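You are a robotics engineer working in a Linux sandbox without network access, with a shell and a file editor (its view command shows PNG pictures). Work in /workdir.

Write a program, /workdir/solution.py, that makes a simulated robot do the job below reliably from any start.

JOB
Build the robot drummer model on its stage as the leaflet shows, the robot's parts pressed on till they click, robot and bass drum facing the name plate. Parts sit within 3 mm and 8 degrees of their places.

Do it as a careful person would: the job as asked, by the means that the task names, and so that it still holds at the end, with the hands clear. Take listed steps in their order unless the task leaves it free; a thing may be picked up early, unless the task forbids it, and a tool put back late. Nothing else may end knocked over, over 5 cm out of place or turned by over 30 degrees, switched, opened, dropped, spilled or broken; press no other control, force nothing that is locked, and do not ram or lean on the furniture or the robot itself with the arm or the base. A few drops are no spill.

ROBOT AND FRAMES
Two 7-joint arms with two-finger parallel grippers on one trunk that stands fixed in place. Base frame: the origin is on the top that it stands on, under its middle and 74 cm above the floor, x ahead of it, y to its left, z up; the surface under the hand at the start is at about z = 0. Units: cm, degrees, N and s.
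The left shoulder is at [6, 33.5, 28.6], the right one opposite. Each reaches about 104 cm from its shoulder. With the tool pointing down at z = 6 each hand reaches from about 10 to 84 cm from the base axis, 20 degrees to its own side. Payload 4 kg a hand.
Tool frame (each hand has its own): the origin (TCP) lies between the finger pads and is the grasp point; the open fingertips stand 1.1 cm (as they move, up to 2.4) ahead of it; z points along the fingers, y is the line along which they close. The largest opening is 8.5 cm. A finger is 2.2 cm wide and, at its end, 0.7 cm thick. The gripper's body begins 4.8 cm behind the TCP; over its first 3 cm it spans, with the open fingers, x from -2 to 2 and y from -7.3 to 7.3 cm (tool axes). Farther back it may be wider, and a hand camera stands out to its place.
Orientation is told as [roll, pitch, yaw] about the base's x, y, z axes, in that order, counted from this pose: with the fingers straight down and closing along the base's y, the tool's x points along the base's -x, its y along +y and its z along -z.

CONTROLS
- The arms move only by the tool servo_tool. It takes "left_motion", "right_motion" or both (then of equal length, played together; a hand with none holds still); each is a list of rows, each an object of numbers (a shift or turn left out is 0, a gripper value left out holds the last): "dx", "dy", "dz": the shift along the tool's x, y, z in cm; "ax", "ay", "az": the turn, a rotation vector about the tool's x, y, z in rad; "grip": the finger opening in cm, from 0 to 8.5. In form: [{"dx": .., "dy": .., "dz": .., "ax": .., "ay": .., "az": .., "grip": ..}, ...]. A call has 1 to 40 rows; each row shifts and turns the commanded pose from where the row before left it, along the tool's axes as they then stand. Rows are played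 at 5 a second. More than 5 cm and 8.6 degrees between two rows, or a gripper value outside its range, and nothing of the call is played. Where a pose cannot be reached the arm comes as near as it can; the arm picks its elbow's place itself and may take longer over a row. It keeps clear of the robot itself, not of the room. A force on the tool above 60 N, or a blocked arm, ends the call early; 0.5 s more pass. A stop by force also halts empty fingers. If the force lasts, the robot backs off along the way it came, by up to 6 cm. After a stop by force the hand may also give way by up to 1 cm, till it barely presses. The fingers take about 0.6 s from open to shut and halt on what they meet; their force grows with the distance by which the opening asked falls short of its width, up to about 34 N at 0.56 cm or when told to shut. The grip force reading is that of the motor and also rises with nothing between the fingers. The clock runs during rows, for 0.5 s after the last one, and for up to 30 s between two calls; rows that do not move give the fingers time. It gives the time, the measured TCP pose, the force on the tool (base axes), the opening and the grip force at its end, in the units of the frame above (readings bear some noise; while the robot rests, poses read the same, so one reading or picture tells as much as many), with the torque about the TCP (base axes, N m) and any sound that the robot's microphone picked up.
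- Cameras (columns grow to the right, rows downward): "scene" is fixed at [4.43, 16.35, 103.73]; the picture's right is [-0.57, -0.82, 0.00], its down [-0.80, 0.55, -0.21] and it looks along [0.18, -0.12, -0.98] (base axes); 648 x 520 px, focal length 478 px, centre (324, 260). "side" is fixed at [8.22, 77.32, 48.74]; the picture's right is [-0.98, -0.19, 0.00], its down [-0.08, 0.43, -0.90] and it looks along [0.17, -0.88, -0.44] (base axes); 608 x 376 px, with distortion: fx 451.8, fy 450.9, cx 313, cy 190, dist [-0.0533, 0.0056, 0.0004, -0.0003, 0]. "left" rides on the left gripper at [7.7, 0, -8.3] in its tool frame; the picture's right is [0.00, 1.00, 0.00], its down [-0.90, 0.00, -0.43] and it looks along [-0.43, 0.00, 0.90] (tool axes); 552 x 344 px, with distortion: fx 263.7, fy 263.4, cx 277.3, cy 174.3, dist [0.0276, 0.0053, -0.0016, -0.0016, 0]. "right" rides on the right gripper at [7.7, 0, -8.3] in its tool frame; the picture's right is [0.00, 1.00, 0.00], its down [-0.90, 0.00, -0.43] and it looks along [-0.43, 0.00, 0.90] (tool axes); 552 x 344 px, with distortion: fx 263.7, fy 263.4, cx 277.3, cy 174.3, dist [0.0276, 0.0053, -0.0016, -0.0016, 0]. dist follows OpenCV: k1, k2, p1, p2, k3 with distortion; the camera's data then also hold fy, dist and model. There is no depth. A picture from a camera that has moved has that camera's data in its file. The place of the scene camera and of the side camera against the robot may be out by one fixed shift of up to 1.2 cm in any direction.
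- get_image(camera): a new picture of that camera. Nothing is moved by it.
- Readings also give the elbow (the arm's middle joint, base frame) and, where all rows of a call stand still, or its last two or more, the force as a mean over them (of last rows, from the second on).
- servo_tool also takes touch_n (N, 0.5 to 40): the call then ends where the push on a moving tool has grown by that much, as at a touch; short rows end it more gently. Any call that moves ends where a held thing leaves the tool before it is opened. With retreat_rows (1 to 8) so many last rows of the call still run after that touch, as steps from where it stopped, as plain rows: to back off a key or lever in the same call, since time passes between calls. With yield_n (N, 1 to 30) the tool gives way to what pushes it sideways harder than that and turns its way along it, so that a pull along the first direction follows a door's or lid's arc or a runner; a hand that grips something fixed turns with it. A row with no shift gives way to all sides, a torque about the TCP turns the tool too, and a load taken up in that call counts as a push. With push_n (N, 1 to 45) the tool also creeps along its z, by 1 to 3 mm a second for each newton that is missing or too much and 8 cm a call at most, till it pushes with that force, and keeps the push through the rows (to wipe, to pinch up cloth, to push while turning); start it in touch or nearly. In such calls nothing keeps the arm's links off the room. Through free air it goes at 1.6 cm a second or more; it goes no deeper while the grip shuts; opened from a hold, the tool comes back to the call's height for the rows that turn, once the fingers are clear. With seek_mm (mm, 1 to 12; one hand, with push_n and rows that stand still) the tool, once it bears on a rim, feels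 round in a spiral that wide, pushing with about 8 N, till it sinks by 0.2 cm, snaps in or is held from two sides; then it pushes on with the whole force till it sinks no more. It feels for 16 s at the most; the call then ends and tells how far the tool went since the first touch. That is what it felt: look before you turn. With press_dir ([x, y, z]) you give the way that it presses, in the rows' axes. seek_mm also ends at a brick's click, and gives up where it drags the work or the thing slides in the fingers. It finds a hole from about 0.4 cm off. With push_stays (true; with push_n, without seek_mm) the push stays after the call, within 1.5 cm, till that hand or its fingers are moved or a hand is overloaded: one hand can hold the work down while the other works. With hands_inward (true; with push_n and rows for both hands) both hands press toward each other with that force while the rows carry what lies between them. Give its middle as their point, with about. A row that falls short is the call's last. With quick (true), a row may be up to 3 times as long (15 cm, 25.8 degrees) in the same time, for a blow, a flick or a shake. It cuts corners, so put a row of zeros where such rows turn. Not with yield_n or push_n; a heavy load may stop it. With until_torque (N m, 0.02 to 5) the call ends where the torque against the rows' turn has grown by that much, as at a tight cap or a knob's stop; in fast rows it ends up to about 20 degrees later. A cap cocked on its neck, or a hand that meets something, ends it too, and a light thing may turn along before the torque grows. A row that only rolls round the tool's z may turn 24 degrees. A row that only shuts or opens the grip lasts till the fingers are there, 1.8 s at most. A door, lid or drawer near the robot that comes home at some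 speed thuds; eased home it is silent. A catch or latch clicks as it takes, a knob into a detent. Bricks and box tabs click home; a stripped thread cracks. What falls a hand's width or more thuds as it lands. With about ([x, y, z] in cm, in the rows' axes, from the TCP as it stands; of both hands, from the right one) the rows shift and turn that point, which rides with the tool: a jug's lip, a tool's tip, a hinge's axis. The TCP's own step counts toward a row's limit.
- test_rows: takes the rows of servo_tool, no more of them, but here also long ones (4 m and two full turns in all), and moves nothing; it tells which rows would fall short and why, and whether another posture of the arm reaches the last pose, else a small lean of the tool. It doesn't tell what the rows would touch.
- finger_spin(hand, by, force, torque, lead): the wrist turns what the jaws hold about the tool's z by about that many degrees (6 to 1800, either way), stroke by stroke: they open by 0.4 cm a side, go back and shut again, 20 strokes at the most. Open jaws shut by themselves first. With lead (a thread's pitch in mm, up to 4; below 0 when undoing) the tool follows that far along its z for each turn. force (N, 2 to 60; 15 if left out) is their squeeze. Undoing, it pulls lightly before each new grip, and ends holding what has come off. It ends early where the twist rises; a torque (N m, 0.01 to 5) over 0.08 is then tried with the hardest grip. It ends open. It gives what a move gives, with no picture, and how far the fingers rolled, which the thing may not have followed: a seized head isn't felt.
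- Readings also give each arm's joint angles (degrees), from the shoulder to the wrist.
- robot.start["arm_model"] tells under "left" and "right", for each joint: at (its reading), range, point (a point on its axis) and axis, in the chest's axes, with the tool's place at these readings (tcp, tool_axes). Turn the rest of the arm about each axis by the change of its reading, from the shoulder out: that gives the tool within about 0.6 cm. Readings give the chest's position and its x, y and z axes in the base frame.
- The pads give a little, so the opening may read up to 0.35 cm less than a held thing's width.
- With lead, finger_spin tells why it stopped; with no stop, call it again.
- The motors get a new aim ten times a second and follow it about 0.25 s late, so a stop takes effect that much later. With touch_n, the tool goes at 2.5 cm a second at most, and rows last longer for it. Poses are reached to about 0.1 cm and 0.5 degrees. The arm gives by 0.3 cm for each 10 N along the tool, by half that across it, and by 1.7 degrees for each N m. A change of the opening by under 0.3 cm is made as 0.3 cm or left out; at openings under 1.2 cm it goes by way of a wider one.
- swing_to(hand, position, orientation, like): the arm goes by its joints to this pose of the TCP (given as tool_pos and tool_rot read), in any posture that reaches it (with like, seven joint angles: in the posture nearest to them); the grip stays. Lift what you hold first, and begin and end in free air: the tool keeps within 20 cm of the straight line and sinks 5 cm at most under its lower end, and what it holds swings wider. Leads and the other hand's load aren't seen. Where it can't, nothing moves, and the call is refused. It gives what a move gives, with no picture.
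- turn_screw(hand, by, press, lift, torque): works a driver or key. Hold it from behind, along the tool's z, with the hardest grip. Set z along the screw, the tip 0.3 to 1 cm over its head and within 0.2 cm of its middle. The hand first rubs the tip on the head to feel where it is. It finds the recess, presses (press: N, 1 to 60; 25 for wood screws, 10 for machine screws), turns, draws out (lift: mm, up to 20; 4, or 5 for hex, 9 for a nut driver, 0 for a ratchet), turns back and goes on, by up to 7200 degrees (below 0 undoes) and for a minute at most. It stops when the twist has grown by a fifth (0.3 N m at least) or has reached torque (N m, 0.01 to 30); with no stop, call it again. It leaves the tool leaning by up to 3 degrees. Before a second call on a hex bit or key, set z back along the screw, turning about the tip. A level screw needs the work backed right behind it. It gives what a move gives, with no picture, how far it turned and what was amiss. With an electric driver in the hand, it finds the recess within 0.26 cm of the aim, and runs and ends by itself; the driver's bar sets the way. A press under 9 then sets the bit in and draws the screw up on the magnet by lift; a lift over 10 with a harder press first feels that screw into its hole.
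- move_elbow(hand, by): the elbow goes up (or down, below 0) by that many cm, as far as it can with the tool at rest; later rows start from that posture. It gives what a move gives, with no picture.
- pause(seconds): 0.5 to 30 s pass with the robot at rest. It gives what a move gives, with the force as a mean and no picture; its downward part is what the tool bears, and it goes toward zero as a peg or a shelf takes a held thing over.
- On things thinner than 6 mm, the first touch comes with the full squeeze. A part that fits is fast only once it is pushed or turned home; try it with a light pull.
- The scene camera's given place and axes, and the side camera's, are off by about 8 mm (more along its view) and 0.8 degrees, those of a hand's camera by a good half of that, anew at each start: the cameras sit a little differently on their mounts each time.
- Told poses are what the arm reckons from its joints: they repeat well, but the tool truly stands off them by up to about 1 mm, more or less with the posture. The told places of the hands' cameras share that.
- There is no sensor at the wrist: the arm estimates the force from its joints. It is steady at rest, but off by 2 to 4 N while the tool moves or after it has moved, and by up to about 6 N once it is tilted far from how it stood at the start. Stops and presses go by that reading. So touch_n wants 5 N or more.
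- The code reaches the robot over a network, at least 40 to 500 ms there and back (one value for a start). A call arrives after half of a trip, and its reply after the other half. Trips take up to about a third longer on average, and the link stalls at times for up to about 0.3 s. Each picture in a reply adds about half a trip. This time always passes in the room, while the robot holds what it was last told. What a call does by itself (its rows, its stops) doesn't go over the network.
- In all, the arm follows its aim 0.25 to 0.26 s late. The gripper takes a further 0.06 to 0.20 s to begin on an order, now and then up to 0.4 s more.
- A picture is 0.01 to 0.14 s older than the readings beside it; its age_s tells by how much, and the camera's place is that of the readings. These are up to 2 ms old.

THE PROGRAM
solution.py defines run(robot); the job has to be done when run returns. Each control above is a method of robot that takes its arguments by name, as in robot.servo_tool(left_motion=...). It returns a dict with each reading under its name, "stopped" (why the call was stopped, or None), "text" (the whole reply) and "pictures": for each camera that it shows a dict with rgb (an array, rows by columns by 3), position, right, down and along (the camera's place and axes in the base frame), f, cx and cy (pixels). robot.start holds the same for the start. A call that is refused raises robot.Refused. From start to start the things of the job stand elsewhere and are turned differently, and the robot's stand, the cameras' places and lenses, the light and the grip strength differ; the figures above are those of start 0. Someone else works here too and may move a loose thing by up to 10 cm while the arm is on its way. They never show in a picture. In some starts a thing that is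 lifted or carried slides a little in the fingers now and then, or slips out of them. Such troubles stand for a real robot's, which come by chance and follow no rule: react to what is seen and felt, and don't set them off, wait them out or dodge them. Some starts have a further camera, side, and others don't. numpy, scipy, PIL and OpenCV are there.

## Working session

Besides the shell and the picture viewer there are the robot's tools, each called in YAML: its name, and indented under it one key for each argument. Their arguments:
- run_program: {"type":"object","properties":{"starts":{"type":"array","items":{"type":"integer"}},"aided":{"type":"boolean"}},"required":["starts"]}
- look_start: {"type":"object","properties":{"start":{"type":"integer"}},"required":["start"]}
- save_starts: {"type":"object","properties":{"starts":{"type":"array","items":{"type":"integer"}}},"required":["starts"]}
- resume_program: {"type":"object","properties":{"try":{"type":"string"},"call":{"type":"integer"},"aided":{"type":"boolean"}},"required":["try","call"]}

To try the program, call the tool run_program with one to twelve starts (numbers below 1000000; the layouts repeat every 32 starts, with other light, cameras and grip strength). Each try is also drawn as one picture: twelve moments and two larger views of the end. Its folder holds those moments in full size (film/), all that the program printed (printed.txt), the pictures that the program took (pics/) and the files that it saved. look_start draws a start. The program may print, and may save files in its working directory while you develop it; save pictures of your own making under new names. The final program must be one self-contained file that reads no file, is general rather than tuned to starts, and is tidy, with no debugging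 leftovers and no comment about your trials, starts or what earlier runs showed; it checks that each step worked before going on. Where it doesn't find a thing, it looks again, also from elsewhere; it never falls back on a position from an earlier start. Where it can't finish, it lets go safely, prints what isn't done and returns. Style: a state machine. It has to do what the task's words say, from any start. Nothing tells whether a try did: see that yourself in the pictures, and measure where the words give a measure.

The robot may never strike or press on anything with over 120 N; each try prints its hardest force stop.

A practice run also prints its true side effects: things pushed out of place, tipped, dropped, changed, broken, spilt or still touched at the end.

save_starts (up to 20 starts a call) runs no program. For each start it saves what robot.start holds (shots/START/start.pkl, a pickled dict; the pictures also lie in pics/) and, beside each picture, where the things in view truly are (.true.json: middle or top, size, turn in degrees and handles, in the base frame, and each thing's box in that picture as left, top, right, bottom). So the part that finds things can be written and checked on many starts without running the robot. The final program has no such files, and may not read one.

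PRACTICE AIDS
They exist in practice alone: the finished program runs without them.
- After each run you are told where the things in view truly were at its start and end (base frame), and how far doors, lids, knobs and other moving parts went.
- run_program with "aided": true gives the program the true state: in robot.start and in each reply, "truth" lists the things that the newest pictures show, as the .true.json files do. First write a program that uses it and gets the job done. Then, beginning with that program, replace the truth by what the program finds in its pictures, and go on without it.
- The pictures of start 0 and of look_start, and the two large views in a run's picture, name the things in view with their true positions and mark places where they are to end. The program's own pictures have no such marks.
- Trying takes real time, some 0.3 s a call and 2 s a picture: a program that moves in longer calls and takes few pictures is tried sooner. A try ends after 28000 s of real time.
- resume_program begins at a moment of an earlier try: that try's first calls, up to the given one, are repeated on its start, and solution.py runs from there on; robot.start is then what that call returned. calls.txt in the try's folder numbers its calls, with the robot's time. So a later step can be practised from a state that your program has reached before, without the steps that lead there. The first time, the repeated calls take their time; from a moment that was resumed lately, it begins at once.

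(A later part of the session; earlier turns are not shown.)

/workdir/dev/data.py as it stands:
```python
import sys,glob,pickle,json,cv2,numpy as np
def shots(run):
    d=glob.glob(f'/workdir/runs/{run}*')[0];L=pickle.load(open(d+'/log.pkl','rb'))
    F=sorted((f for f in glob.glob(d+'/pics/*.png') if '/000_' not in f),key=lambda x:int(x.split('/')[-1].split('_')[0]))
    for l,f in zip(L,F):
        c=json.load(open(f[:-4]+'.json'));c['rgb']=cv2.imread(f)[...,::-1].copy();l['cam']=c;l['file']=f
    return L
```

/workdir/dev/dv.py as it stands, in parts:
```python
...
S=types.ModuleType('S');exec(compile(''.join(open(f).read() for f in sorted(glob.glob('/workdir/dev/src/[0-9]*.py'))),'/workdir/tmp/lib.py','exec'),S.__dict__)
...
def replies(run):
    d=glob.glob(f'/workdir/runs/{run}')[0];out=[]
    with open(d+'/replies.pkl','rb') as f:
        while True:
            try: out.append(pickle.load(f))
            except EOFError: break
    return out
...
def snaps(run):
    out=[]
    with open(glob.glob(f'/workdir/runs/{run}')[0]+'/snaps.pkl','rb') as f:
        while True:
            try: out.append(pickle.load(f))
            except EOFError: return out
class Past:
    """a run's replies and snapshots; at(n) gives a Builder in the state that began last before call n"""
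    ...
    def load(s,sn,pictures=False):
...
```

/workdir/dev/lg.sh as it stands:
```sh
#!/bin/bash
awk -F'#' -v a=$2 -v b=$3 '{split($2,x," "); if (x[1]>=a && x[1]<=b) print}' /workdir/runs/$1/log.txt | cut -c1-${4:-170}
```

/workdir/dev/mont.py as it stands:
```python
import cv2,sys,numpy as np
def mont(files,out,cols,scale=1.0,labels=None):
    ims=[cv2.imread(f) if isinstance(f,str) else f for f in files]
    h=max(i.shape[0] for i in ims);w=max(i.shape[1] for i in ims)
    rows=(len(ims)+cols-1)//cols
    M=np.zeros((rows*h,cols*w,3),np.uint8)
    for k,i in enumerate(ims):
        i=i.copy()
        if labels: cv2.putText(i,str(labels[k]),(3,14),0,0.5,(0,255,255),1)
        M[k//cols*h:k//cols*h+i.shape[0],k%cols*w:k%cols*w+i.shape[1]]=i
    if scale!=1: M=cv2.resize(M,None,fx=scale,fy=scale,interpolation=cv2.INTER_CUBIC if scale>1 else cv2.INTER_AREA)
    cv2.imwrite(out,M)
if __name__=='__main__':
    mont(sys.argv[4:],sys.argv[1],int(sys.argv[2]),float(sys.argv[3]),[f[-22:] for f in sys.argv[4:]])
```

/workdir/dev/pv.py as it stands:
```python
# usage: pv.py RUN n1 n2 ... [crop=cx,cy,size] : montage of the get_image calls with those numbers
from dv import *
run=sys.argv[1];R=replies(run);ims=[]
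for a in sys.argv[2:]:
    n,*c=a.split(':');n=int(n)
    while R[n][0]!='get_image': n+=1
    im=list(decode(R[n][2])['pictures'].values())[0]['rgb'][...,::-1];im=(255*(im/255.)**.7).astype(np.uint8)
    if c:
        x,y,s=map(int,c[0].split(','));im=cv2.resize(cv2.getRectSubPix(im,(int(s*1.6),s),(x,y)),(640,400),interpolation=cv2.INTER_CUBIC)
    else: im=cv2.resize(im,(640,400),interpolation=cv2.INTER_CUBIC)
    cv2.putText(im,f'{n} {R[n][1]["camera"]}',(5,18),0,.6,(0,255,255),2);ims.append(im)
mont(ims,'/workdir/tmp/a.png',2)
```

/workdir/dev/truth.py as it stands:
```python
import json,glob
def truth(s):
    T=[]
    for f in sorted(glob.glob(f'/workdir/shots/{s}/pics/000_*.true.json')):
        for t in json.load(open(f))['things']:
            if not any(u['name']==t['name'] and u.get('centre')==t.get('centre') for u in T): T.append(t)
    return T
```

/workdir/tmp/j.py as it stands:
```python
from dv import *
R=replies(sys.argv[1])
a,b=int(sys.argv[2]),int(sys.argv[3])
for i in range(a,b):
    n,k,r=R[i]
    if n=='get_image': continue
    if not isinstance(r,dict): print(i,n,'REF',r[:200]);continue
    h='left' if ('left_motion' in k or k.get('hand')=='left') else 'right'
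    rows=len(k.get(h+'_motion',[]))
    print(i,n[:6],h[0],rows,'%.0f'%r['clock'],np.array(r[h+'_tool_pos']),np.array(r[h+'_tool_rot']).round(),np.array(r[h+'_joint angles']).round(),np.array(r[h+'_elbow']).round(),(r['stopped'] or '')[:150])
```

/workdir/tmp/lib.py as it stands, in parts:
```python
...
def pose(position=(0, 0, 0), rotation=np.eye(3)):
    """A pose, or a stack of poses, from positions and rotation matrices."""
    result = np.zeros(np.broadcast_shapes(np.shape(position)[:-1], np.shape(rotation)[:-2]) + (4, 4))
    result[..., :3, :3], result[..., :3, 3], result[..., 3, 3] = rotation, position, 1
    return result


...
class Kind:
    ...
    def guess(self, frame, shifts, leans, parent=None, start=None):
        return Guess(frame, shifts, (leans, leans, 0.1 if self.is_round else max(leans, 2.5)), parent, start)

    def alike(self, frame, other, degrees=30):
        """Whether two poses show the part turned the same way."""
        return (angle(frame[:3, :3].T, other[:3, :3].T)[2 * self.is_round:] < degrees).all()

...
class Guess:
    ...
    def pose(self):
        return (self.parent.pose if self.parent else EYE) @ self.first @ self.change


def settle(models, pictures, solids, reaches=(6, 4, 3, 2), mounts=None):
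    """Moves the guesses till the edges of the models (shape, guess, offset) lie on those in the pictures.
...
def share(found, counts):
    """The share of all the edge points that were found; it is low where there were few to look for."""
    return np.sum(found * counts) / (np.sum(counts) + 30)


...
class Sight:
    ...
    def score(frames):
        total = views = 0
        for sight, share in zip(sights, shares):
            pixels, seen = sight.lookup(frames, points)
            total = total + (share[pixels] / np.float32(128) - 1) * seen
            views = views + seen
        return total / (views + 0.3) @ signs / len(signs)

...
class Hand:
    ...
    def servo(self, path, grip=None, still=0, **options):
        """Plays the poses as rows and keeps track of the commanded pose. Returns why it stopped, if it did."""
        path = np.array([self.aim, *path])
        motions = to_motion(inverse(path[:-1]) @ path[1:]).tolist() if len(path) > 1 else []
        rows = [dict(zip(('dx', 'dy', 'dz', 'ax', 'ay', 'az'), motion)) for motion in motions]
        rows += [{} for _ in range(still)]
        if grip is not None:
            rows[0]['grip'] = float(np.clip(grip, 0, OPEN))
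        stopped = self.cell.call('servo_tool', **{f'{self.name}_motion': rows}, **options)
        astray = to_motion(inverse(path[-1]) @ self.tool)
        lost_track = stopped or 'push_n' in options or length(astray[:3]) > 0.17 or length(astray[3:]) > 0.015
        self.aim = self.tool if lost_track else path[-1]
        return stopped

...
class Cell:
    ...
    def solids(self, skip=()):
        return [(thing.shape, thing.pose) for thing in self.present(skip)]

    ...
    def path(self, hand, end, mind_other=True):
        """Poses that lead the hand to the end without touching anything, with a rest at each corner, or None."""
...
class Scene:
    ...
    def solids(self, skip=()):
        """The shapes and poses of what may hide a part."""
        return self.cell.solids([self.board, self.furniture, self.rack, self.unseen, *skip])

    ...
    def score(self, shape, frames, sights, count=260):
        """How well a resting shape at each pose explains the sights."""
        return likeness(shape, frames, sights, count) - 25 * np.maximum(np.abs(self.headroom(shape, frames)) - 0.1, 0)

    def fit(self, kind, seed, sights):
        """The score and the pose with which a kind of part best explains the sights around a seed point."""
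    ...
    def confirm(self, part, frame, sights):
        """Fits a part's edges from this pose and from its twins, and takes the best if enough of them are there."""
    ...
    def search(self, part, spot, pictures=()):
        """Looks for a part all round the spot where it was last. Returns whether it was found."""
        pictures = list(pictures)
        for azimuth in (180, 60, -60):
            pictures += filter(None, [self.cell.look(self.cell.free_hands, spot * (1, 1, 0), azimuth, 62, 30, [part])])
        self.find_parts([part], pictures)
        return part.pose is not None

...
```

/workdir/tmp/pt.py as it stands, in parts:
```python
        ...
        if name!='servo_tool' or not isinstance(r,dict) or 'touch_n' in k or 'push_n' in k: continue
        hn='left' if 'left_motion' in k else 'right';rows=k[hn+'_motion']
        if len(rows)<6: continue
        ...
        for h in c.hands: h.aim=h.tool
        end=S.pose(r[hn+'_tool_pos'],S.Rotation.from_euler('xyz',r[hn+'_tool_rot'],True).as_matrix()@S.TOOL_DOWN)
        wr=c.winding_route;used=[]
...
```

```bash
cd /workdir; cat > tmp/insp.py <<'E'
# for every logged inspection that led to a pick: compare the accepted pose with fresh fits
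from dv import *
import os
def evaluate(sc,part,frame,sights):
    pics=[s.picture for s in sights];g=part.kind.guess(frame,.4,10)
    f,c=S.settle([(part.shape,g,S.EYE)],pics,sc.solids([part]),(5,3,2))
    return sc.score(part.shape,g.pose[None],sights)[0]+.15*((f-.3)*c).sum(),S.share(f,c),g.pose
for d in sorted(sum([glob.glob('/workdir/runs/'+a) for a in sys.argv[1:]],[])):
    run=os.path.basename(d);P=Past(run)
    for prev,sn in zip(P.snaps,P.snaps[1:]):
        if sn['state']=='PICK' and prev['state']=='FIND':
            b=P.load(sn,True);part=b.part;sc=b.scene
            if not part.pictures: continue
            sights=sc.sights(part.pictures,[part]);old=part.pose
            m0,s0,T0=evaluate(sc,part,old,sights)
            t=time.process_time();_,fr=sc.fit(part.kind,part.centre,sights);t=time.process_time()-t
            ok=sc.confirm(part,fr,sights);m1,s1,T1=evaluate(sc,part,part.pose,sights)
            print(run,sn['n'],part.name,'insp' if sn['n']>prev['n'] else 'surv',len(sights),'old %.0f %.2f new %.0f %.2f'%(m0,s0,m1,s1),'same' if part.kind.alike(T0,T1,10) else 'DIFFERENT','t %.1f'%t,flush=True)
E
timeout 560 dev/py tmp/insp.py '031_*' > tmp/insp31.txt 2>&1; awk '{print}' tmp/insp31.txt | cut -c5- | head -100
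```

```text
start1035 47 legs surv 5 old 186 0.73 new 186 0.73 same t 0.1
start1035 87 torso insp 2 old 185 0.66 new 185 0.66 same t 0.1
start1035 125 right arm insp 3 old 119 0.71 new 119 0.70 same t 0.1
start1035 177 left arm surv 5 old 68 0.67 new 68 0.67 same t 0.1
start1035 195 left arm insp 2 old 78 0.75 new 78 0.75 same t 0.1
start1035 278 head insp 4 old 217 0.80 new 218 0.80 same t 0.1
start1035 310 snare drum surv 7 old 185 0.43 new 178 0.42 same t 0.1
start1035 337 floor tom surv 7 old 199 0.49 new 196 0.49 same t 0.1
start1035 371 bass drum surv 7 old 381 0.61 new 380 0.61 same t 0.1
start1035 403 large tom surv 6 old 115 0.43 new 116 0.43 same t 0.1
start1035 445 small tom surv 6 old 75 0.42 new 76 0.42 same t 0.1
start1035 465 small tom insp 2 old 64 0.48 new 61 0.48 same t 0.1
start1035 499 large cymbal's stand surv 7 old 129 0.53 new 122 0.53 same t 0.1
start1035 538 small cymbal's stand surv 6 old 36 0.27 new 38 0.27 same t 0.1
start1035 593 large cymbal surv 5 old 49 0.62 new 46 0.63 same t 0.1
start1035 622 small cymbal surv 7 old 103 0.80 new 105 0.80 same t 0.1
start1036 48 legs surv 5 old 171 0.72 new 171 0.72 same t 0.1
start1036 74 torso surv 7 old 246 0.74 new 246 0.74 same t 0.1
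start1036 115 right arm insp 3 old 105 0.72 new 105 0.72 same t 0.1
start1036 172 left arm surv 7 old 99 0.73 new 98 0.73 same t 0.1
start1036 225 head insp 3 old 155 0.79 new 155 0.79 same t 0.1
start1036 258 snare drum surv 4 old 75 0.37 new 72 0.37 same t 0.1
start1036 287 floor tom surv 7 old 223 0.50 new 218 0.51 same t 0.1
start1036 317 bass drum surv 7 old 353 0.64 new 354 0.64 same t 0.1
start1036 350 large tom surv 6 old 146 0.42 new 146 0.42 same t 0.1
start1036 377 small tom surv 7 old 96 0.40 new 97 0.40 same t 0.1
start1036 428 large cymbal's stand surv 7 old 136 0.55 new 133 0.55 same t 0.1
start1036 456 small cymbal's stand surv 6 old 64 0.48 new 66 0.48 same t 0.1
start1036 498 large cymbal insp 2 old 190 0.86 new 195 0.86 same t 0.1
start1036 528 small cymbal surv 7 old 97 0.70 new 98 0.70 same t 0.1
start1039 46 legs surv 5 old 164 0.68 new 164 0.68 same t 0.1
start1039 96 torso insp 3 old 273 0.71 new 273 0.71 same t 0.1
start1039 121 right arm surv 7 old 129 0.73 new 129 0.73 same t 0.1
start1039 167 left arm surv 4 old 47 0.62 new 47 0.62 same t 0.1
start1039 248 head insp 4 old 180 0.68 new 180 0.68 same t 0.1
start1039 291 snare drum insp 2 old 89 0.35 new 89 0.36 same t 0.1
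start1039 318 floor tom surv 7 old 211 0.51 new 208 0.50 same t 0.1
start1039 353 bass drum surv 7 old 353 0.60 new 352 0.60 same t 0.1
start1039 385 large tom surv 5 old 140 0.43 new 137 0.42 same t 0.1
start1039 401 large tom insp 2 old 137 0.51 new 139 0.51 same t 0.1
start1039 428 small tom surv 6 old 47 0.34 new 47 0.35 same t 0.1
start1039 481 large cymbal's stand surv 7 old 130 0.53 new 127 0.54 same t 0.1
start1039 512 small cymbal's stand surv 7 old 93 0.45 new 91 0.46 same t 0.1
start1039 541 large cymbal surv 7 old 162 0.69 new 156 0.70 same t 0.1
start1039 570 small cymbal surv 7 old 95 0.80 new 98 0.79 same t 0.1
start1041 47 legs surv 5 old 160 0.67 new 160 0.67 same t 0.1
start1041 88 torso insp 3 old 251 0.71 new 251 0.71 same t 0.1
start1041 114 right arm surv 6 old 74 0.67 new 74 0.67 same t 0.1
start1041 166 left arm surv 7 old 103 0.74 new 103 0.74 same t 0.1
start1041 210 head insp 2 old 89 0.64 new 89 0.64 same t 0.1
start1041 240 snare drum surv 7 old 184 0.45 new 184 0.45 same t 0.1
start1041 269 floor tom surv 7 old 223 0.51 new 229 0.51 same t 0.1
start1041 301 bass drum surv 7 old 371 0.62 new 371 0.62 same t 0.1
start1041 329 large tom surv 5 old 144 0.46 new 144 0.47 same t 0.1
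start1041 354 small tom surv 4 old 55 0.41 new 52 0.41 same t 0.1
start1041 384 large cymbal's stand surv 7 old 121 0.54 new 118 0.53 same t 0.1
start1041 403 large cymbal's stand insp 3 old 44 0.32 new 38 0.32 same t 0.1
start1041 433 small cymbal's stand surv 7 old 74 0.46 new 73 0.46 same t 0.1
start1041 482 large cymbal surv 7 old 167 0.86 new 166 0.87 same t 0.1
start1041 511 small cymbal surv 7 old 104 0.83 new 107 0.83 same t 0.1
start1042 45 legs surv 6 old 172 0.69 new 172 0.69 same t 0.1
start1042 83 torso insp 2 old 183 0.67 new 183 0.67 same t 0.1
start1042 108 right arm surv 5 old 80 0.74 new 80 0.74 same t 0.1
start1042 167 left arm surv 5 old 71 0.67 new 71 0.68 same t 0.1
start1042 192 left arm insp 4 old 72 0.36 new 148 0.82 DIFFERENT t 0.1
start1042 355 left arm insp 3 old 113 0.75 new 113 0.75 same t 0.1
start1042 425 head insp 4 old 200 0.79 new 200 0.79 same t 0.1
start1042 453 snare drum surv 7 old 151 0.41 new 151 0.41 same t 0.1
start1042 468 snare drum insp 2 old 134 0.48 new 123 0.49 same t 0.1
start1042 494 floor tom surv 7 old 220 0.51 new 219 0.50 same t 0.1
start1042 523 bass drum surv 7 old 364 0.61 new 362 0.61 same t 0.1
start1042 549 large tom surv 6 old 122 0.41 new 123 0.41 same t 0.1
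start1042 573 small tom surv 7 old 118 0.42 new 117 0.42 same t 0.1
start1042 599 large cymbal's stand surv 7 old 125 0.52 new 126 0.53 same t 0.1
start1042 625 small cymbal's stand surv 6 old 69 0.48 new 68 0.47 same t 0.1
start1042 654 large cymbal surv 7 old 157 0.83 new 157 0.84 same t 0.1
start1042 681 small cymbal surv 7 old 115 0.75 new 110 0.75 same t 0.1
start1045 46 legs surv 4 old 145 0.71 new 145 0.70 same t 0.1
start1045 72 torso surv 7 old 190 0.72 new 190 0.72 same t 0.1
start1045 97 right arm surv 5 old 77 0.73 new 77 0.73 same t 0.1
start1045 173 left arm insp 3 old 97 0.73 new 97 0.73 same t 0.1
start1045 199 left arm insp 3 old 83 0.73 new 83 0.73 same t 0.1
start1045 278 head insp 4 old 204 0.84 new 204 0.84 same t 0.1
start1045 303 head insp 4 old 172 0.81 new 172 0.81 same t 0.1
start1045 331 snare drum surv 5 old 62 0.35 new 57 0.35 same t 0.1
start1045 360 floor tom surv 7 old 262 0.50 new 261 0.50 same t 0.1
start1045 390 bass drum surv 7 old 346 0.62 new 346 0.62 same t 0.1
start1045 429 large tom surv 6 old 126 0.43 new 125 0.43 same t 0.1
start1045 453 small tom surv 7 old 168 0.51 new 166 0.52 same t 0.1
start1045 512 large cymbal's stand surv 7 old 111 0.49 new 110 0.49 same t 0.1
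start1045 542 small cymbal's stand surv 6 old 41 0.33 new 42 0.33 same t 0.1
start1045 576 large cymbal surv 7 old 262 0.85 new 261 0.86 same t 0.1
start1045 605 small cymbal surv 7 old 91 0.69 new 94 0.68 same t 0.1
```

```bash
cd /workdir; dev/lg.sh 030_start1032 178 235; echo; dev/lg.sh 031_start1045 267 308; echo; dev/lg.sh 031_start1035 445 470; echo; dev/lg.sh 030_start1032 466 520 220
```

```text
 397 #179 CHECK left arm right
 397 #181    measure 2 [0.81 0.67 0.59] stage [-0.02  0.01  0.02] [ 0.   -0.01 -0.01 -0.18 -0.18  0.17] [-0.01 -0.01  0.    0.24 -0.04  0.33]
 397 #181 FIND head right
 418 #190    confirm head True 0.49 False [ 18.82 -32.74   0.9    0.03   0.74 -68.18]
 427 #193    confirm head True 0.55 True [ 18.99 -32.78   0.94   0.49   0.24 -68.28]
 427 #193 PICK head right
 443 #201    refine True 0.69 [ 0.03  0.   -0.04  0.02 -0.38  0.17]
 448 #205   !! the fingers did not close on it
 448 #205 RECOVER head left
 453 #208    measure 2 [0.64] stage [0.09 0.07 0.05]
 453 #208 FIND head left
 474 #216    confirm head True 0.51 False [ 18.83 -32.73   0.89   0.31   0.8  -68.09]
 486 #220    confirm head True 0.51 True [ 18.98 -32.78   0.93   0.4    0.21 -68.25]
 486 #220 PICK head left
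 496 #224   !! the left arm fell short of its path
 496 #224 RECOVER head left
 498 #227    measure 2 [0.66] stage [ 0.01  0.02 -0.06]
 498 #227 FIND head left
 498 #227 PICK head left
 513 #233    refine True 0.55 [-0.04 -0.06 -0.03 -0.   -0.21  0.01]

 625 #267    measure 2 [0.75 0.65 0.55] stage [0.   0.02 0.02] [ 0.01  0.02  0.02 -0.32 -0.38  0.27] [ 0.   -0.01 -0.    0.2   0.04 -0.49]
 625 #267 FIND head right
 643 #272    confirm head True 0.59 False [ 28.36 -41.44   0.86   0.57   0.44 -89.77]
 655 #276    confirm head True 0.62 False [ 28.38 -41.5    0.88   0.66   0.16 -89.87]
 660 #278    confirm head True 0.58 True [ 28.34 -41.51   0.89   0.43   0.01 -89.92]
 660 #278 PICK head right
 666 #281    refine True 0.76 [ 0.   -0.01  0.01  0.01 -0.05  0.01]
 674 #285   !! the fingers did not close on it
 674 #285 RECOVER head right
 676 #288    measure 2 [0.69] stage [-0.06  0.02 -0.04]
 676 #288 FIND head right
 700 #297    confirm head False 0.04 False [ 28.33 -41.51   0.9    0.4   -0.04 -89.91]
 700 #297    confirm head False 0.18 False [ 28.33 -41.51   0.9    0.4   -0.04 -89.91]
 700 #297    confirm head True 0.58 False [ 35.17 -40.47   0.89   0.07  -0.36 -85.94]
 700 #297    found [('head', True)]
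 712 #301    confirm head True 0.52 False [ 35.11 -40.51   0.92   0.65  -0.01 -85.98]
 716 #303    confirm head True 0.58 True [ 35.08 -40.52   0.92   0.34  -0.24 -86.02]
 716 #303 PICK head right
 723 #306    refine True 0.77 [ 0.01  0.03 -0.03  0.03 -0.11  0.23]

1098 #445    measure 2 [0.78 0.48 0.57] stage [ 0.02 -0.   -0.01] [-0.07 -0.05 -0.08 -0.23  0.94 -0.  ] [-0.03  0.01  0.05  0.01 -0.08  0.59]
1098 #445 FIND small tom right
1098 #445 PICK small tom right
1119 #452    refine True 0.44 [-0.   -0.04  0.05 -0.38  0.58  0.  ]
1127 #456   !! the fingers did not close on it
1127 #456 RECOVER small tom right
1129 #459    measure 2 [0.65] stage [-0.07 -0.04  0.16]
1129 #459 FIND small tom right
1151 #465    confirm small tom False 0.03 False [  17.52   23.75    0.89   -0.36   -0.74 -143.94]
1151 #465    confirm small tom False 0.04 False [  17.52   23.75    0.89   -0.36   -0.74 -143.94]
1151 #465    confirm small tom True 0.49 True [22.51 29.42  0.93 -1.35 -0.45  4.08]
1151 #465    found []
1151 #465 PICK small tom right

 959 #466    measure 2 [0.76 0.4 ] stage [-0.01  0.    0.02] [-0.02  0.    0.02  0.04 -0.16 -0.  ]
 959 #466 FIND large cymbal right
 959 #466 PICK large cymbal right
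 971 #471    refine True 0.69 [ 0.03  0.01 -0.01 -0.6  -0.25 -0.  ]
 978 #474    grip left at [18.8   9.76  0.92] g [0.   0.53 3.23] [-0.   -0.26 -0.97] w 1.27/1.30 tilt 18
 979 #475 CARRY large cymbal left
 979 #476    load True 0.67 [ 0.05 -0.04 -0.01  0.22  0.01  0.05]
1007 #483    watch [ -0.   -23.53   9.55] own [-3.94 -2.58 16.7 ]
1007 #483 LINE_UP large cymbal left
1007 #485    load True 0.71 [-0.   -0.06  0.06  0.28 -0.96 -0.04]
1007 #485    measure 2 [0.8  0.71 0.28] stage [0.02 0.   0.  ] [ 0.   -0.09  3.42  1.18 -0.45 -0.  ] [ 0.01 -0.    0.    0.05  0.13  0.  ]
1011 #489    load True 0.73 [ 0.03 -0.01  0.01 -0.62  0.21 -0.12]
1011 #489    measure 2 [0.83 0.74 0.09] stage [-0.02 -0.01  0.01] [-0.02 -0.07  1.28 -0.41  1.03 -0.  ] [ 0.01 -0.    0.    0.05  0.13  0.  ]
1011 #489   !! its seat is not where it was
1011 #489 RECOVER large cymbal left
1014 #492    measure 2 [0.81] stage [ 0.02  0.02 -0.  ]
1014 #492 CARRY large cymbal left
1014 #493    load True 0.70 [-0.03 -0.02  0.01  1.1   0.3   0.37]
1018 #495    watch [  0.02 -23.46   9.49] own [-3.68 -2.56 16.86]
1018 #495 LINE_UP large cymbal left
1018 #497    load True 0.71 [-0.    0.01 -0.06  0.25 -0.4   0.03]
1018 #497    measure 2 [0.8  0.72 0.27] stage [-0.01 -0.01 -0.01] [ 0.01 -0.02  3.53  0.4   0.16  0.  ] [ 0.01 -0.   -0.    0.04  0.1   0.  ]
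1022 #501    load True 0.74 [ 0.01 -0.01  0.03 -0.31  0.31 -0.11]
1022 #501    measure 2 [0.82 0.73 0.07] stage [-0.01 -0.01  0.01] [-0.02  0.04  1.24 -0.31  0.34 -0.  ] [ 0.01 -0.   -0.    0.04  0.1   0.  ]
1022 #501   !! its seat is not where it was
1022 #501 RECOVER large cymbal left
1026 #504    measure 2 [0.8] stage [0.03 0.01 0.02]
1026 #504 CARRY large cymbal left
1026 #505    load True 0.71 [-0.02 -0.01 -0.05  0.93  0.47  0.34]
1031 #507    watch [ -6.1  -22.67   9.55] own [-3.63 -2.68 16.83]
1031 #507 LINE_UP large cymbal left
1031 #509    load True 0.71 [ 0.04  0.01  0.03  0.1   0.05 -0.1 ]
1031 #509    measure 2 [0.8  0.72 0.36] stage [-0.01 -0.02 -0.02] [-0.   -0.03  3.47  0.15  0.83  0.  ] [ 0.02 -0.01  0.01  0.04  0.05  0.  ]
1035 #513    load True 0.55 [-0.03 -0.02 -0.03 -0.01 -0.28  0.05]
1035 #513    measure 2 [0.8  0.74 0.33] stage [-0.    0.03 -0.  ] [0.01 0.   1.28 0.18 0.33 0.  ] [ 0.01 -0.01  0.01  0.07  0.09  0.  ]
1035 #513 SEAT large cymbal left
1041 #515    stop left row 13 ( [32.78  2.57 15.52] [ 0.7 -0.8  1.1] h -0.03
1043 #516    push (8,) {} [-0.01  0.01 -0.01]  [ 0.4 -0.4  7. ] h -0.04
1043 #518    load True 0.75 [ 0.01  0.02  0.01  0.33 -0.06  0.19]
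1043 #518    measure 2 [0.8  0.75 0.34] stage [ 0.   -0.01 -0.02] [ 0.03  0.02 -0.04  0.48 -0.65 -0.  ] [ 0.02 -0.01  0.01  0.11  0.06  0.  ]
1048 #520 CHECK large cymbal left
```

```bash
cd /workdir; dev/py tmp/j.py 030_start1032 193 226 | cut -c1-260; dev/py dev/pv.py 030_start1032 201 207 484 488 489 512
```

```text
194 servo_ l 1 430 [ 22.36 -25.45   7.26] [-14.  -7. -29.] [ 57.  48. -25.  87.  22.  35. 121.] [24.  7. 57.] 
195 servo_ r 7 433 [ 31.95 -50.05  23.89] [  0.  -0. 100.] [-38.   6.  -6. 114.   1.  60. -48.] [  9. -36.  70.] 
196 servo_ l 21 438 [ 21.54 -26.41   7.98] [-6. 12. 83.] [80. 46.  7. 84. -7. 37. 26.] [12.  3. 58.] 
197 swing_ l 0 439 [ 21.46 -26.41   7.94] [-6. 12. 83.] [75. 46. -1. 84.  2. 37. 19.] [14.  4. 58.] 
198 servo_ l 2 440 [ 19.98 -28.43   8.35] [-4. 16. 97.] [81. 46.  4. 84. -1. 34.  5.] [11.  3. 58.] 
199 swing_ l 0 441 [ 19.94 -28.44   8.34] [-4. 16. 97.] [78. 46. -0. 84.  6. 34. -0.] [13.  4. 58.] 
200 servo_ l 4 443 [ 18.45 -30.28   8.87] [ -1.  19. 109.] [ 83.  46.   4.  83.   2.  33. -11.] [10.  3. 58.] 
202 servo_ l 3 444 [ 18.37 -30.39   8.45] [ -1.  19. 109.] [ 83.  46.   4.  83.   2.  32. -12.] [10.  3. 58.] 
203 servo_ l 15 445 [ 18.51 -30.41   8.34] [ -1.  19. 109.] [ 83.  46.   4.  83.   2.  32. -12.] [10.  3. 58.] 
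204 servo_ l 1 446 [ 18.5  -30.42   8.36] [ -1.  19. 109.] [ 83.  46.   4.  83.   2.  32. -12.] [10.  3. 58.] 
205 servo_ l 1 448 [ 18.5  -30.42   8.36] [ -1.  19. 109.] [ 83.  46.   4.  83.   2.  32. -12.] [10.  3. 58.] 
206 servo_ l 5 453 [ 17.89 -28.89  13.08] [ -1.  19. 109.] [ 48.  64. -74.  83.  78.  69. -58.] [32.  6. 48.] 
209 move_e l 0 457 [ 17.8  -28.95  13.08] [ -1.  19. 109.] [ 72.  42. -15.  84.  24.  39. -28.] [15.  6. 60.] 
210 servo_ l 20 458 [ 17.9  -28.91  14.81] [ -1.  19. 109.] [ 72.  41. -16.  83.  23.  41. -27.] [15.  7. 61.] 
211 swing_ l 0 460 [ 17.87 -28.95  14.86] [ -1.  19. 109.] [ 81.  40.  -1.  83.   8.  39. -16.] [11.  7. 61.] 
212 servo_ l 19 464 [24.01 14.07 23.93] [   0.    0. -170.] [ 61.  -2.  15. 122.   1.  60. -57.] [ 6. 34. 71.] 
213 servo_ r 23 470 [ 19.52 -39.17   7.24] [51. 17. -8.] [ -54.   48.   14.  127.  -27.   63. -104.] [ 24. -58.  57.] 
215 servo_ r 18 474 [ 23.42 -33.19   8.99] [ 32. -11. 101.] [-14.  34. -14. 125.   5.  56. -80.] [ 29. -39.  64.] 
217 servo_ l 1 476 [24.01 14.05 23.93] [   0.    0. -170.] [ 61.  -2.  14. 122.   1.  60. -57.] [ 6. 34. 71.] 
218 servo_ r 14 480 [ 32.05 -50.01  24.09] [ -0.   0. 100.] [-38.   5.  -5. 114.   0.  60. -47.] [  9. -36.  70.] 
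219 servo_ l 23 486 [ 20.55 -28.53   8.86] [-32. -11. -38.] [  75.   45.   15.   95.  -71.   36. -148.] [14.  4. 58.] 
221 servo_ l 1 488 [ 20.55 -28.51   8.86] [-32. -11. -38.] [  75.   45.   15.   95.  -71.   36. -148.] [14.  4. 58.] 
222 servo_ l 34 494 [ 17.89 -29.87  11.37] [  8.  17. 130.] [ 80.  43.   0.  83.   2.  35. -30.] [12.  5. 59.] 
223 servo_ l 7 496 [ 17.89 -29.86  11.36] [  8.  17. 131.] [ 80.  43.   0.  83.   2.  35. -30.] [12.  5. 59.] 
224 servo_ l 7 496 [ 17.89 -29.86  11.36] [  8.  17. 131.] [ 80.  43.   0.  83.   2.  35. -30.] [12.  5. 59.] 
225 servo_ l 6 498 [ 17.46 -28.29  16.09] [  8.  17. 130.] [ 80.  38.   0.  84.   2.  40. -31.] [11.  8. 62.] 
```

```bash
cd /workdir; cat > tmp/t.py <<'E'
from dv import *
R=replies(sys.argv[1])
for n in map(int,sys.argv[2:]): print(n,R[n][0],repr(R[n][2]['text'][:420]),'\n')
E
dev/py tmp/t.py 030_start1032 200 202 203 222 223; cat > tmp/t2.py <<'E'
from dv import *
import os,collections
K=collections.Counter()
for d in sorted(glob.glob('/workdir/runs/02[789]_*')+glob.glob('/workdir/runs/03*')):
    run=os.path.basename(d);R=replies(run)
    for i,(n,k,r) in enumerate(R):
        if isinstance(r,dict) and n=='servo_tool' and ('itself' in r['text'] or 'short' in r['text']):
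            h='left' if 'left_motion' in k else 'right'
            m=re.search(r'[^\n.]*(itself|short)[^\n]*',r['text'])
            print(run,i,h,np.array(r[h+'_tool_pos']).round(),np.array(r[h+'_elbow']).round(),m.group()[:150])
E
dev/py tmp/t2.py | head -60
```

```text
200 servo_tool "clock: 442.6\nleft_tool_pos: [18.45, -30.28, 8.87]\nleft_tool_rot: [-1.0, 18.8, 108.6]\nleft_contact_force: [0.6, -1.5, -2.8]\nleft_torque: [0.07, 0.11, -0.08]\nleft_width: 4.2\nleft_gripper_force: 0.1\nleft_joint angles: [82.8, 45.8, 3.7, 83.0, 2.5, 32.8, -11.3]\nleft_elbow: [10.31, 3.1, 57.89]\nleft hand out of reach, approached as far as the arm can: row 2 (row 2: the arm would meet the robot's body; short by 0.5 cm and 3." 

202 servo_tool "clock: 444.0\nleft_tool_pos: [18.37, -30.39, 8.45]\nleft_tool_rot: [-1.1, 18.8, 109.0]\nleft_contact_force: [-0.8, -0.9, -2.2]\nleft_torque: [0.04, -0.13, 0.12]\nleft_width: 4.2\nleft_gripper_force: 0.0\nleft_joint angles: [83.1, 46.3, 4.0, 82.9, 2.5, 32.5, -11.9]\nleft_elbow: [10.2, 2.79, 57.6]\nleft hand out of reach, approached as far as the arm can: row 1 (row 1: the arm would meet the robot's body; short by 0.6 cm and 1." 

203 servo_tool "clock: 445.1\nleft_tool_pos: [18.51, -30.41, 8.34]\nleft_tool_rot: [-1.1, 18.8, 109.0]\nleft_contact_force: [-1.4, -0.4, -1.6]\nleft_torque: [-0.01, -0.21, 0.1]\nleft_width: 4.2\nleft_gripper_force: 0.1\nleft_joint angles: [83.0, 46.5, 3.9, 82.8, 2.5, 32.4, -11.8]\nleft_elbow: [10.29, 2.79, 57.51]\nleft hand out of reach, approached as far as the arm can: row 2 (row 2: the arm would meet the robot's body; short by 0.3 cm and " 

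222 servo_tool "clock: 494.5\nleft_tool_pos: [17.89, -29.87, 11.37]\nleft_tool_rot: [8.2, 16.7, 130.5]\nleft_contact_force: [-0.2, -1.2, -1.5]\nleft_torque: [0.09, 0.15, 0.02]\nleft_width: 4.16\nleft_gripper_force: 0.0\nleft_joint angles: [79.9, 43.1, 0.3, 83.0, 1.5, 35.3, -30.1]\nleft_elbow: [11.6, 4.82, 59.3]\nleft hand out of reach, approached as far as the arm can: row 28 (row 28: the arm would meet the robot's body; short by 0.1 cm and " 

223 servo_tool "clock: 495.5\nleft_tool_pos: [17.89, -29.86, 11.36]\nleft_tool_rot: [8.2, 16.7, 130.7]\nleft_contact_force: [-0.3, -1.2, -1.5]\nleft_torque: [0.08, 0.13, 0.02]\nleft_width: 4.16\nleft_gripper_force: 0.1\nleft_joint angles: [79.9, 43.1, 0.4, 83.1, 1.5, 35.3, -30.2]\nleft_elbow: [11.6, 4.82, 59.3]\nleft hand out of reach, approached as far as the arm can: row 1 (row 1: the arm would meet the robot's body; short by 0.3 cm and 5." 

030_start1032 200 left [ 18. -30.   9.] [10.  3. 58.] left hand out of reach, approached as far as the arm can: row 2 (row 2: the arm would meet the robot's body; short by 0.5 cm and 3.0 degrees)
030_start1032 202 left [ 18. -30.   8.] [10.  3. 58.] left hand out of reach, approached as far as the arm can: row 1 (row 1: the arm would meet the robot's body; short by 0.6 cm and 1.0 degrees)
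030_start1032 203 left [ 19. -30.   8.] [10.  3. 58.] left hand out of reach, approached as far as the arm can: row 2 (row 2: the arm would meet the robot's body; short by 0.3 cm and 0.0 degrees)
030_start1032 210 left [ 18. -29.  15.] [15.  7. 61.] left hand out of reach, approached as far as the arm can: row 1 (row 1: the arm would meet the other arm; short by 1.2 cm and 0.0 degrees)
030_start1032 222 left [ 18. -30.  11.] [12.  5. 59.] left hand out of reach, approached as far as the arm can: row 28 (row 28: the arm would meet the robot's body; short by 0.1 cm and 3.0 degrees)
030_start1032 223 left [ 18. -30.  11.] [12.  5. 59.] left hand out of reach, approached as far as the arm can: row 1 (row 1: the arm would meet the robot's body; short by 0.3 cm and 5.0 degrees)
030_start1032 224 left [ 18. -30.  11.] [12.  5. 59.] left hand out of reach, approached as far as the arm can: row 1 (row 1: the arm would meet the robot's body; short by 0.3 cm and 6.0 degrees)
031_start1039 181 left [ 16. -30.   4.] [13.  0. 54.] left hand out of reach, approached as far as the arm can: row 6 (row 6: the arm would meet the robot's body; short by 0.3 cm and 0.0 degrees)
```

View /workdir/tmp/a.png

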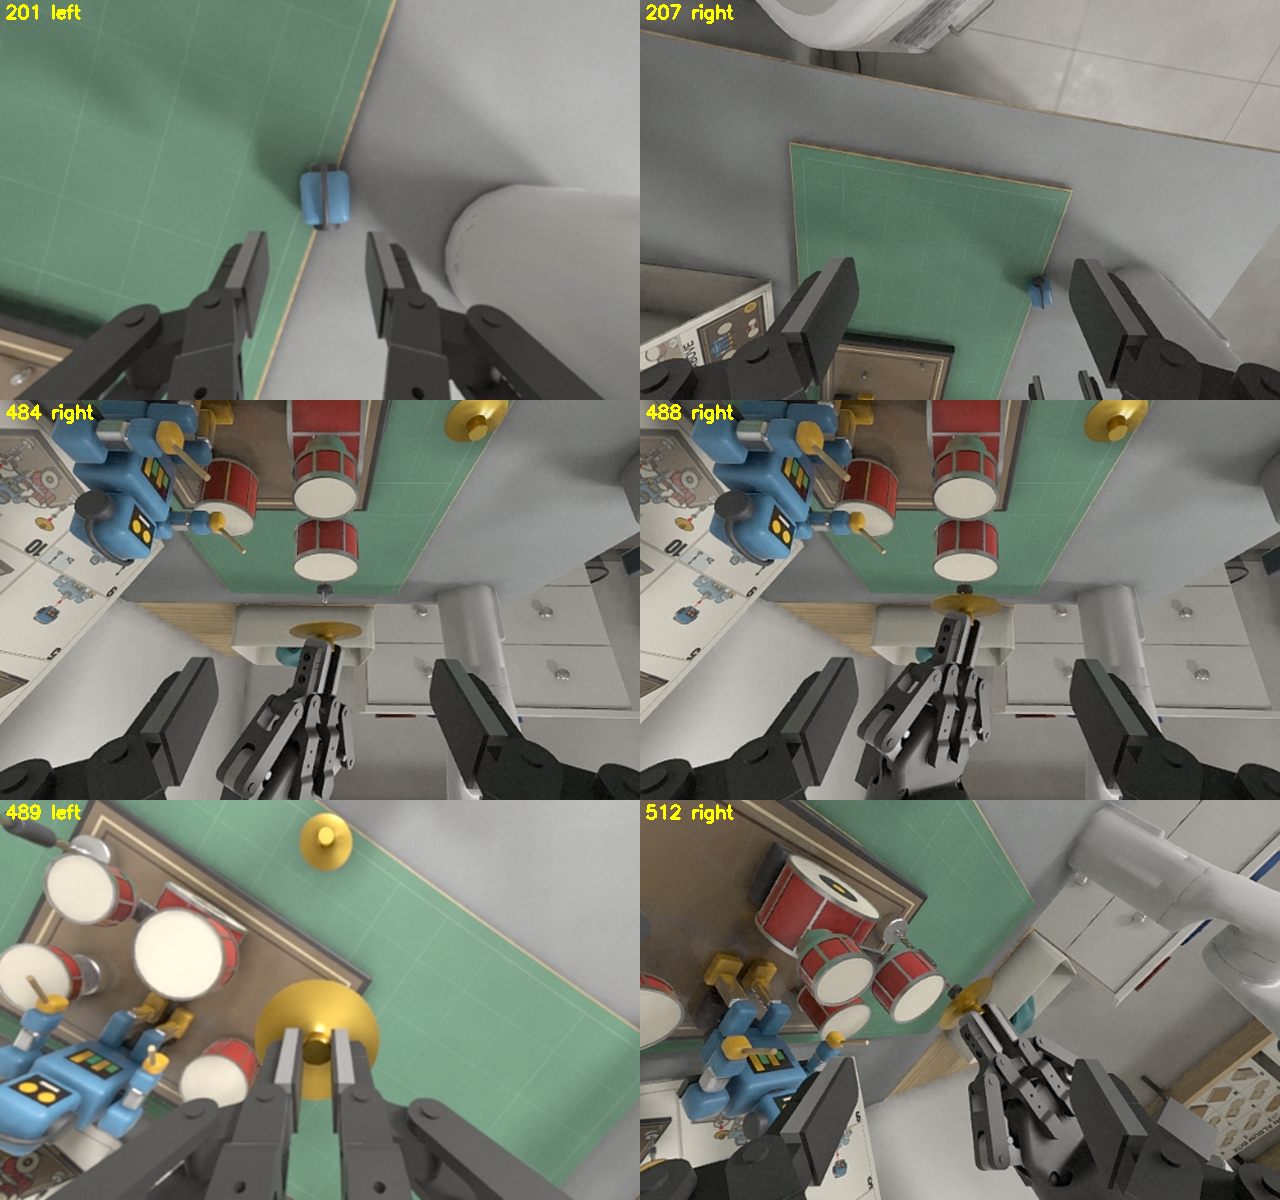

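```bash
cd /workdir; dev/lg.sh 030_start1029 306 410 200 | grep -v "load True\|LINE_UP\|push (12"; dev/py dev/pv.py 030_start1029 326 327
```

```text
 610 #306    measure 2 [0.63 0.54] stage [-0.01  0.   -0.02] [-0.01 -0.04 -0.03 -0.35 -0.21  0.  ]
 610 #306 FIND bass drum left
 610 #306 PICK bass drum left
 621 #311    refine True 0.50 [-0.03 -0.03  0.01  0.02  0.4  -0.01]
 627 #314    grip left at [42.72 12.48  0.94] g [0.   0.   6.07] [ 0.  0. -1.] w 4.00/4.00 tilt 0
 628 #315 CARRY bass drum left
 640 #319    watch [  6.06 -22.8    9.59] own [ 0.02 -6.94 18.11]
 640 #321    measure 2 [0.6  0.36] stage [-0.12 -0.01 -0.09] [ 0.01 -0.    3.39  0.25  0.13  0.25]
 643 #325    measure 2 [0.61 0.35] stage [ 0.08 -0.03  0.05] [-0.1   0.06  1.38  0.06  0.62 -0.33]
 643 #325 SEAT bass drum left
 646 #327    stop left row 4 (l [32.14 -7.33  9.48] [-0.4  1.2  2.4] h 1.24
 649 #331    measure 2 [0.6  0.35] stage [-0.01  0.03 -0.05] [ 0.04 -0.    2.6   0.16  0.01  0.22]
 652 #335    measure 2 [0.6  0.36] stage [ 0.03 -0.04  0.06] [ 0.06  0.02  1.35 -0.31 -0.29 -0.41]
 652 #335 SEAT bass drum left
 655 #337    stop left row 4 (l [32.09 -7.32  9.5 ] [1.5 0.9 1.4] h 1.27
 658 #341    measure 2 [0.59 0.36] stage [-0.01  0.03 -0.05] [-0.04 -0.16  2.53 -0.03  0.1   0.22]
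 661 #345    measure 2 [0.6  0.35] stage [ 0.   -0.02  0.05] [-0.06  0.01  1.29 -0.09  0.24 -0.35]
 661 #345 SEAT bass drum left
 664 #347    stop left row 4 (l [32.27 -7.49  9.52] [0.1 1.1 0.5] h 1.29
 667 #351    measure 2 [0.61 0.36] stage [-0.    0.02 -0.04] [ 0.14  0.08  2.51  0.06 -0.62  0.01]
 670 #355    measure 2 [0.59 0.37] stage [-0.01 -0.03  0.03] [ 0.04  0.    1.4  -0.18  0.47  0.07]
 670 #355 SEAT bass drum left
 674 #357    stop left row 5 (l [32.13 -7.21  9.49] [ 0.3 -0.3  1.4] h 1.26
 677 #361    measure 2 [0.59 0.36] stage [ 0.01  0.05 -0.06] [-0.2  -0.05  2.58  0.14 -0.29  0.04]
 680 #365    measure 2 [0.6  0.36] stage [-0.   -0.03  0.07] [ 0.02  0.05  1.36 -0.1   0.11  0.04]
 680 #365 SEAT bass drum left
 683 #367    stop left row 5 (l [32.05 -7.49  9.51] [-0.1  0.8  2.6] h 1.29
 686 #369   !! it does not go onto its peg
 686 #369 RECOVER bass drum left
 686 #371    measure 2 [0.59] stage [-0.    0.   -0.05]
 686 #371 CARRY bass drum left
 716 #380    watch [-16.69  16.58   9.48] own [ 0.11 -6.92 18.23]
 716 #382    measure 2 [0.56 0.41] stage [ 0.07  0.08 -0.01] [-0.01 -0.03  3.34  0.3  -0.97  0.53]
 720 #386    measure 2 [0.57 0.5 ] stage [ 0.09 -0.05  0.04] [ 0.33 -0.02  1.16  0.06 -3.15 -0.63]
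 721 #389    measure 2 [0.56 0.51] stage [ 0.   -0.    0.02] [ 0.01 -0.02  1.28 -0.12 -0.   -0.17]
 721 #389 SEAT bass drum left
 725 #391    stop left row 6 (l [32.39 -7.43  9.47] [-0.3  0.7  0.6] h 0.99
 728 #395    measure 2 [0.54 0.52] stage [ 0.02 -0.01 -0.01] [-0.06  0.19  2.38 -0.24  0.03 -0.13]
 731 #399    measure 2 [0.56 0.53] stage [-0.03  0.02 -0.  ] [ 0.12  0.02  1.28  0.26 -0.38 -0.28]
 731 #399 SEAT bass drum left
 734 #401    stop left row 6 (l [31.96 -7.35  9.48] [-0.2  0.3  0.6] h 0.99
 737 #405    measure 2 [0.54 0.52] stage [ 0.02 -0.01 -0.  ] [-0.19 -0.2   2.36 -0.1   0.31  0.28]
 740 #409    measure 2 [0.56 0.51] stage [-0.01  0.02  0.01] [-0.01  0.13  1.33  0.45  0.04  0.18]
 740 #409 SEAT bass drum left
```

```bash
cd /workdir; dev/lg.sh 030_start1029 410 420 200; dev/py dev/pv.py 030_start1029 324 325 385 386
```

```text
 744 #411    stop left row 6 (l [32.18 -7.72  9.47] [ 0.2 -1.1  1.1] h 0.97
 745 #412    push (12,) {} [ 0.   -0.03 -0.02]  [-1.3  1.3 12. ] h 0.95
 747 #413 LINE_UP bass drum left
 747 #415    load True 0.47 [-0.    0.01 -0.03 -0.14 -0.17 -0.32]
 747 #415    measure 2 [0.55 0.53] stage [0.01 0.   0.01] [ 0.27 -0.02  2.34 -0.24 -0.22  0.23]
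 750 #419    load True 0.45 [-0.01  0.07 -0.07 -0.18 -0.18 -0.24]
 750 #419    measure 2 [0.56 0.52] stage [-0.01 -0.01  0.  ] [ 0.07  0.07  1.33  0.18 -0.43 -0.25]
 750 #419 SEAT bass drum left
```

View /workdir/tmp/a.png

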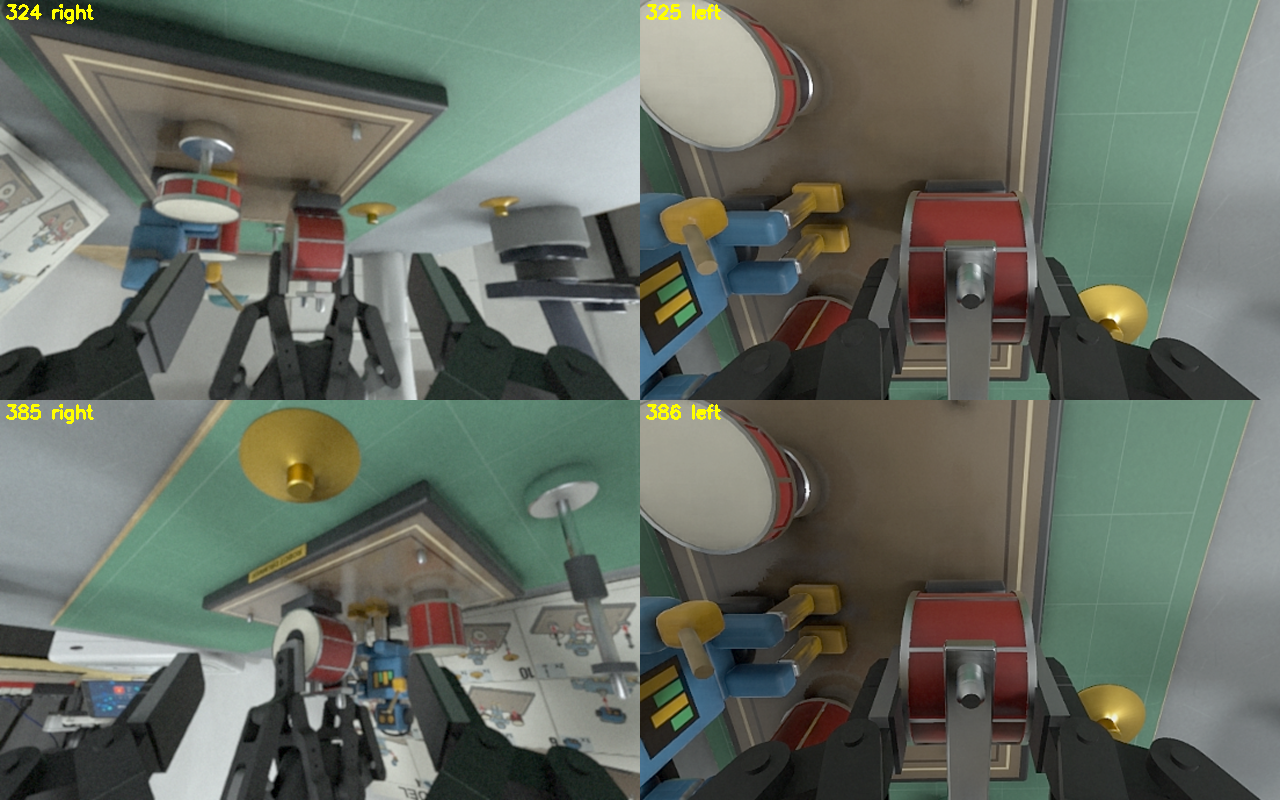

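```bash
cd /workdir; dev/lg.sh 030_start1029 420 432 200; dev/lg.sh 030_start1029 314 326 200; dev/lg.sh 030_start1029 371 390 200
```

```text
 755 #421    stop left row 13 ( [32.19 -7.34  8.6 ] [-2.1 -3.9  1.5] h 0.12
 756 #422    push (8,) {} [ 0.   -0.01 -0.02]  [-3.1 -2.6  8.7] h 0.10
 756 #424    load True 0.40 [-0.04  0.02 -0.02 -0.09 -0.11 -0.25]
 756 #424    measure 2 [0.56 0.51] stage [-0.01  0.   -0.04] [-0.12  0.02  0.09 -0.03  0.22  0.23]
 760 #426 CHECK bass drum left
 760 #428    measure 2 [0.65 0.56] stage [-0.06 -0.01 -0.02] [-0.13  0.06  0.06  0.4   0.74  0.44]
 760 #428 FIND large tom left
 760 #428 PICK large tom left
 768 #430    refine True 0.49 [ 0.03 -0.04  0.01 -0.33  0.33 -0.  ]
 627 #314    grip left at [42.72 12.48  0.94] g [0.   0.   6.07] [ 0.  0. -1.] w 4.00/4.00 tilt 0
 628 #315 CARRY bass drum left
 628 #316    load True 0.31 [-0.39  0.11 -0.3  -0.56 -4.39  0.43]
 640 #319    watch [  6.06 -22.8    9.59] own [ 0.02 -6.94 18.11]
 640 #319 LINE_UP bass drum left
 640 #321    load True 0.28 [-0.03 -0.02  0.04  0.16 -0.13 -0.2 ]
 640 #321    measure 2 [0.6  0.36] stage [-0.12 -0.01 -0.09] [ 0.01 -0.    3.39  0.25  0.13  0.25]
 643 #325    load True 0.39 [-0.01  0.02 -0.05 -0.03 -0.29 -0.01]
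 643 #325    measure 2 [0.61 0.35] stage [ 0.08 -0.03  0.05] [-0.1   0.06  1.38  0.06  0.62 -0.33]
 643 #325 SEAT bass drum left
 686 #371    measure 2 [0.59] stage [-0.    0.   -0.05]
 686 #371 CARRY bass drum left
 686 #372    load True 0.37 [-0.   -0.05  0.06  0.22 -0.03  0.09]
 716 #380    watch [-16.69  16.58   9.48] own [ 0.11 -6.92 18.23]
 716 #380 LINE_UP bass drum left
 716 #382    load True 0.42 [ 0.02  0.02  0.04 -0.05  0.23 -0.21]
 716 #382    measure 2 [0.56 0.41] stage [ 0.07  0.08 -0.01] [-0.01 -0.03  3.34  0.3  -0.97  0.53]
 720 #386    load True 0.41 [ 0.39  0.03  0.02 -0.11  2.53  0.32]
 720 #386    measure 2 [0.57 0.5 ] stage [ 0.09 -0.05  0.04] [ 0.33 -0.02  1.16  0.06 -3.15 -0.63]
 721 #389    load True 0.52 [-0.03  0.06 -0.07 -0.31 -0.14 -0.33]
 721 #389    measure 2 [0.56 0.51] stage [ 0.   -0.    0.02] [ 0.01 -0.02  1.28 -0.12 -0.   -0.17]
 721 #389 SEAT bass drum left
```

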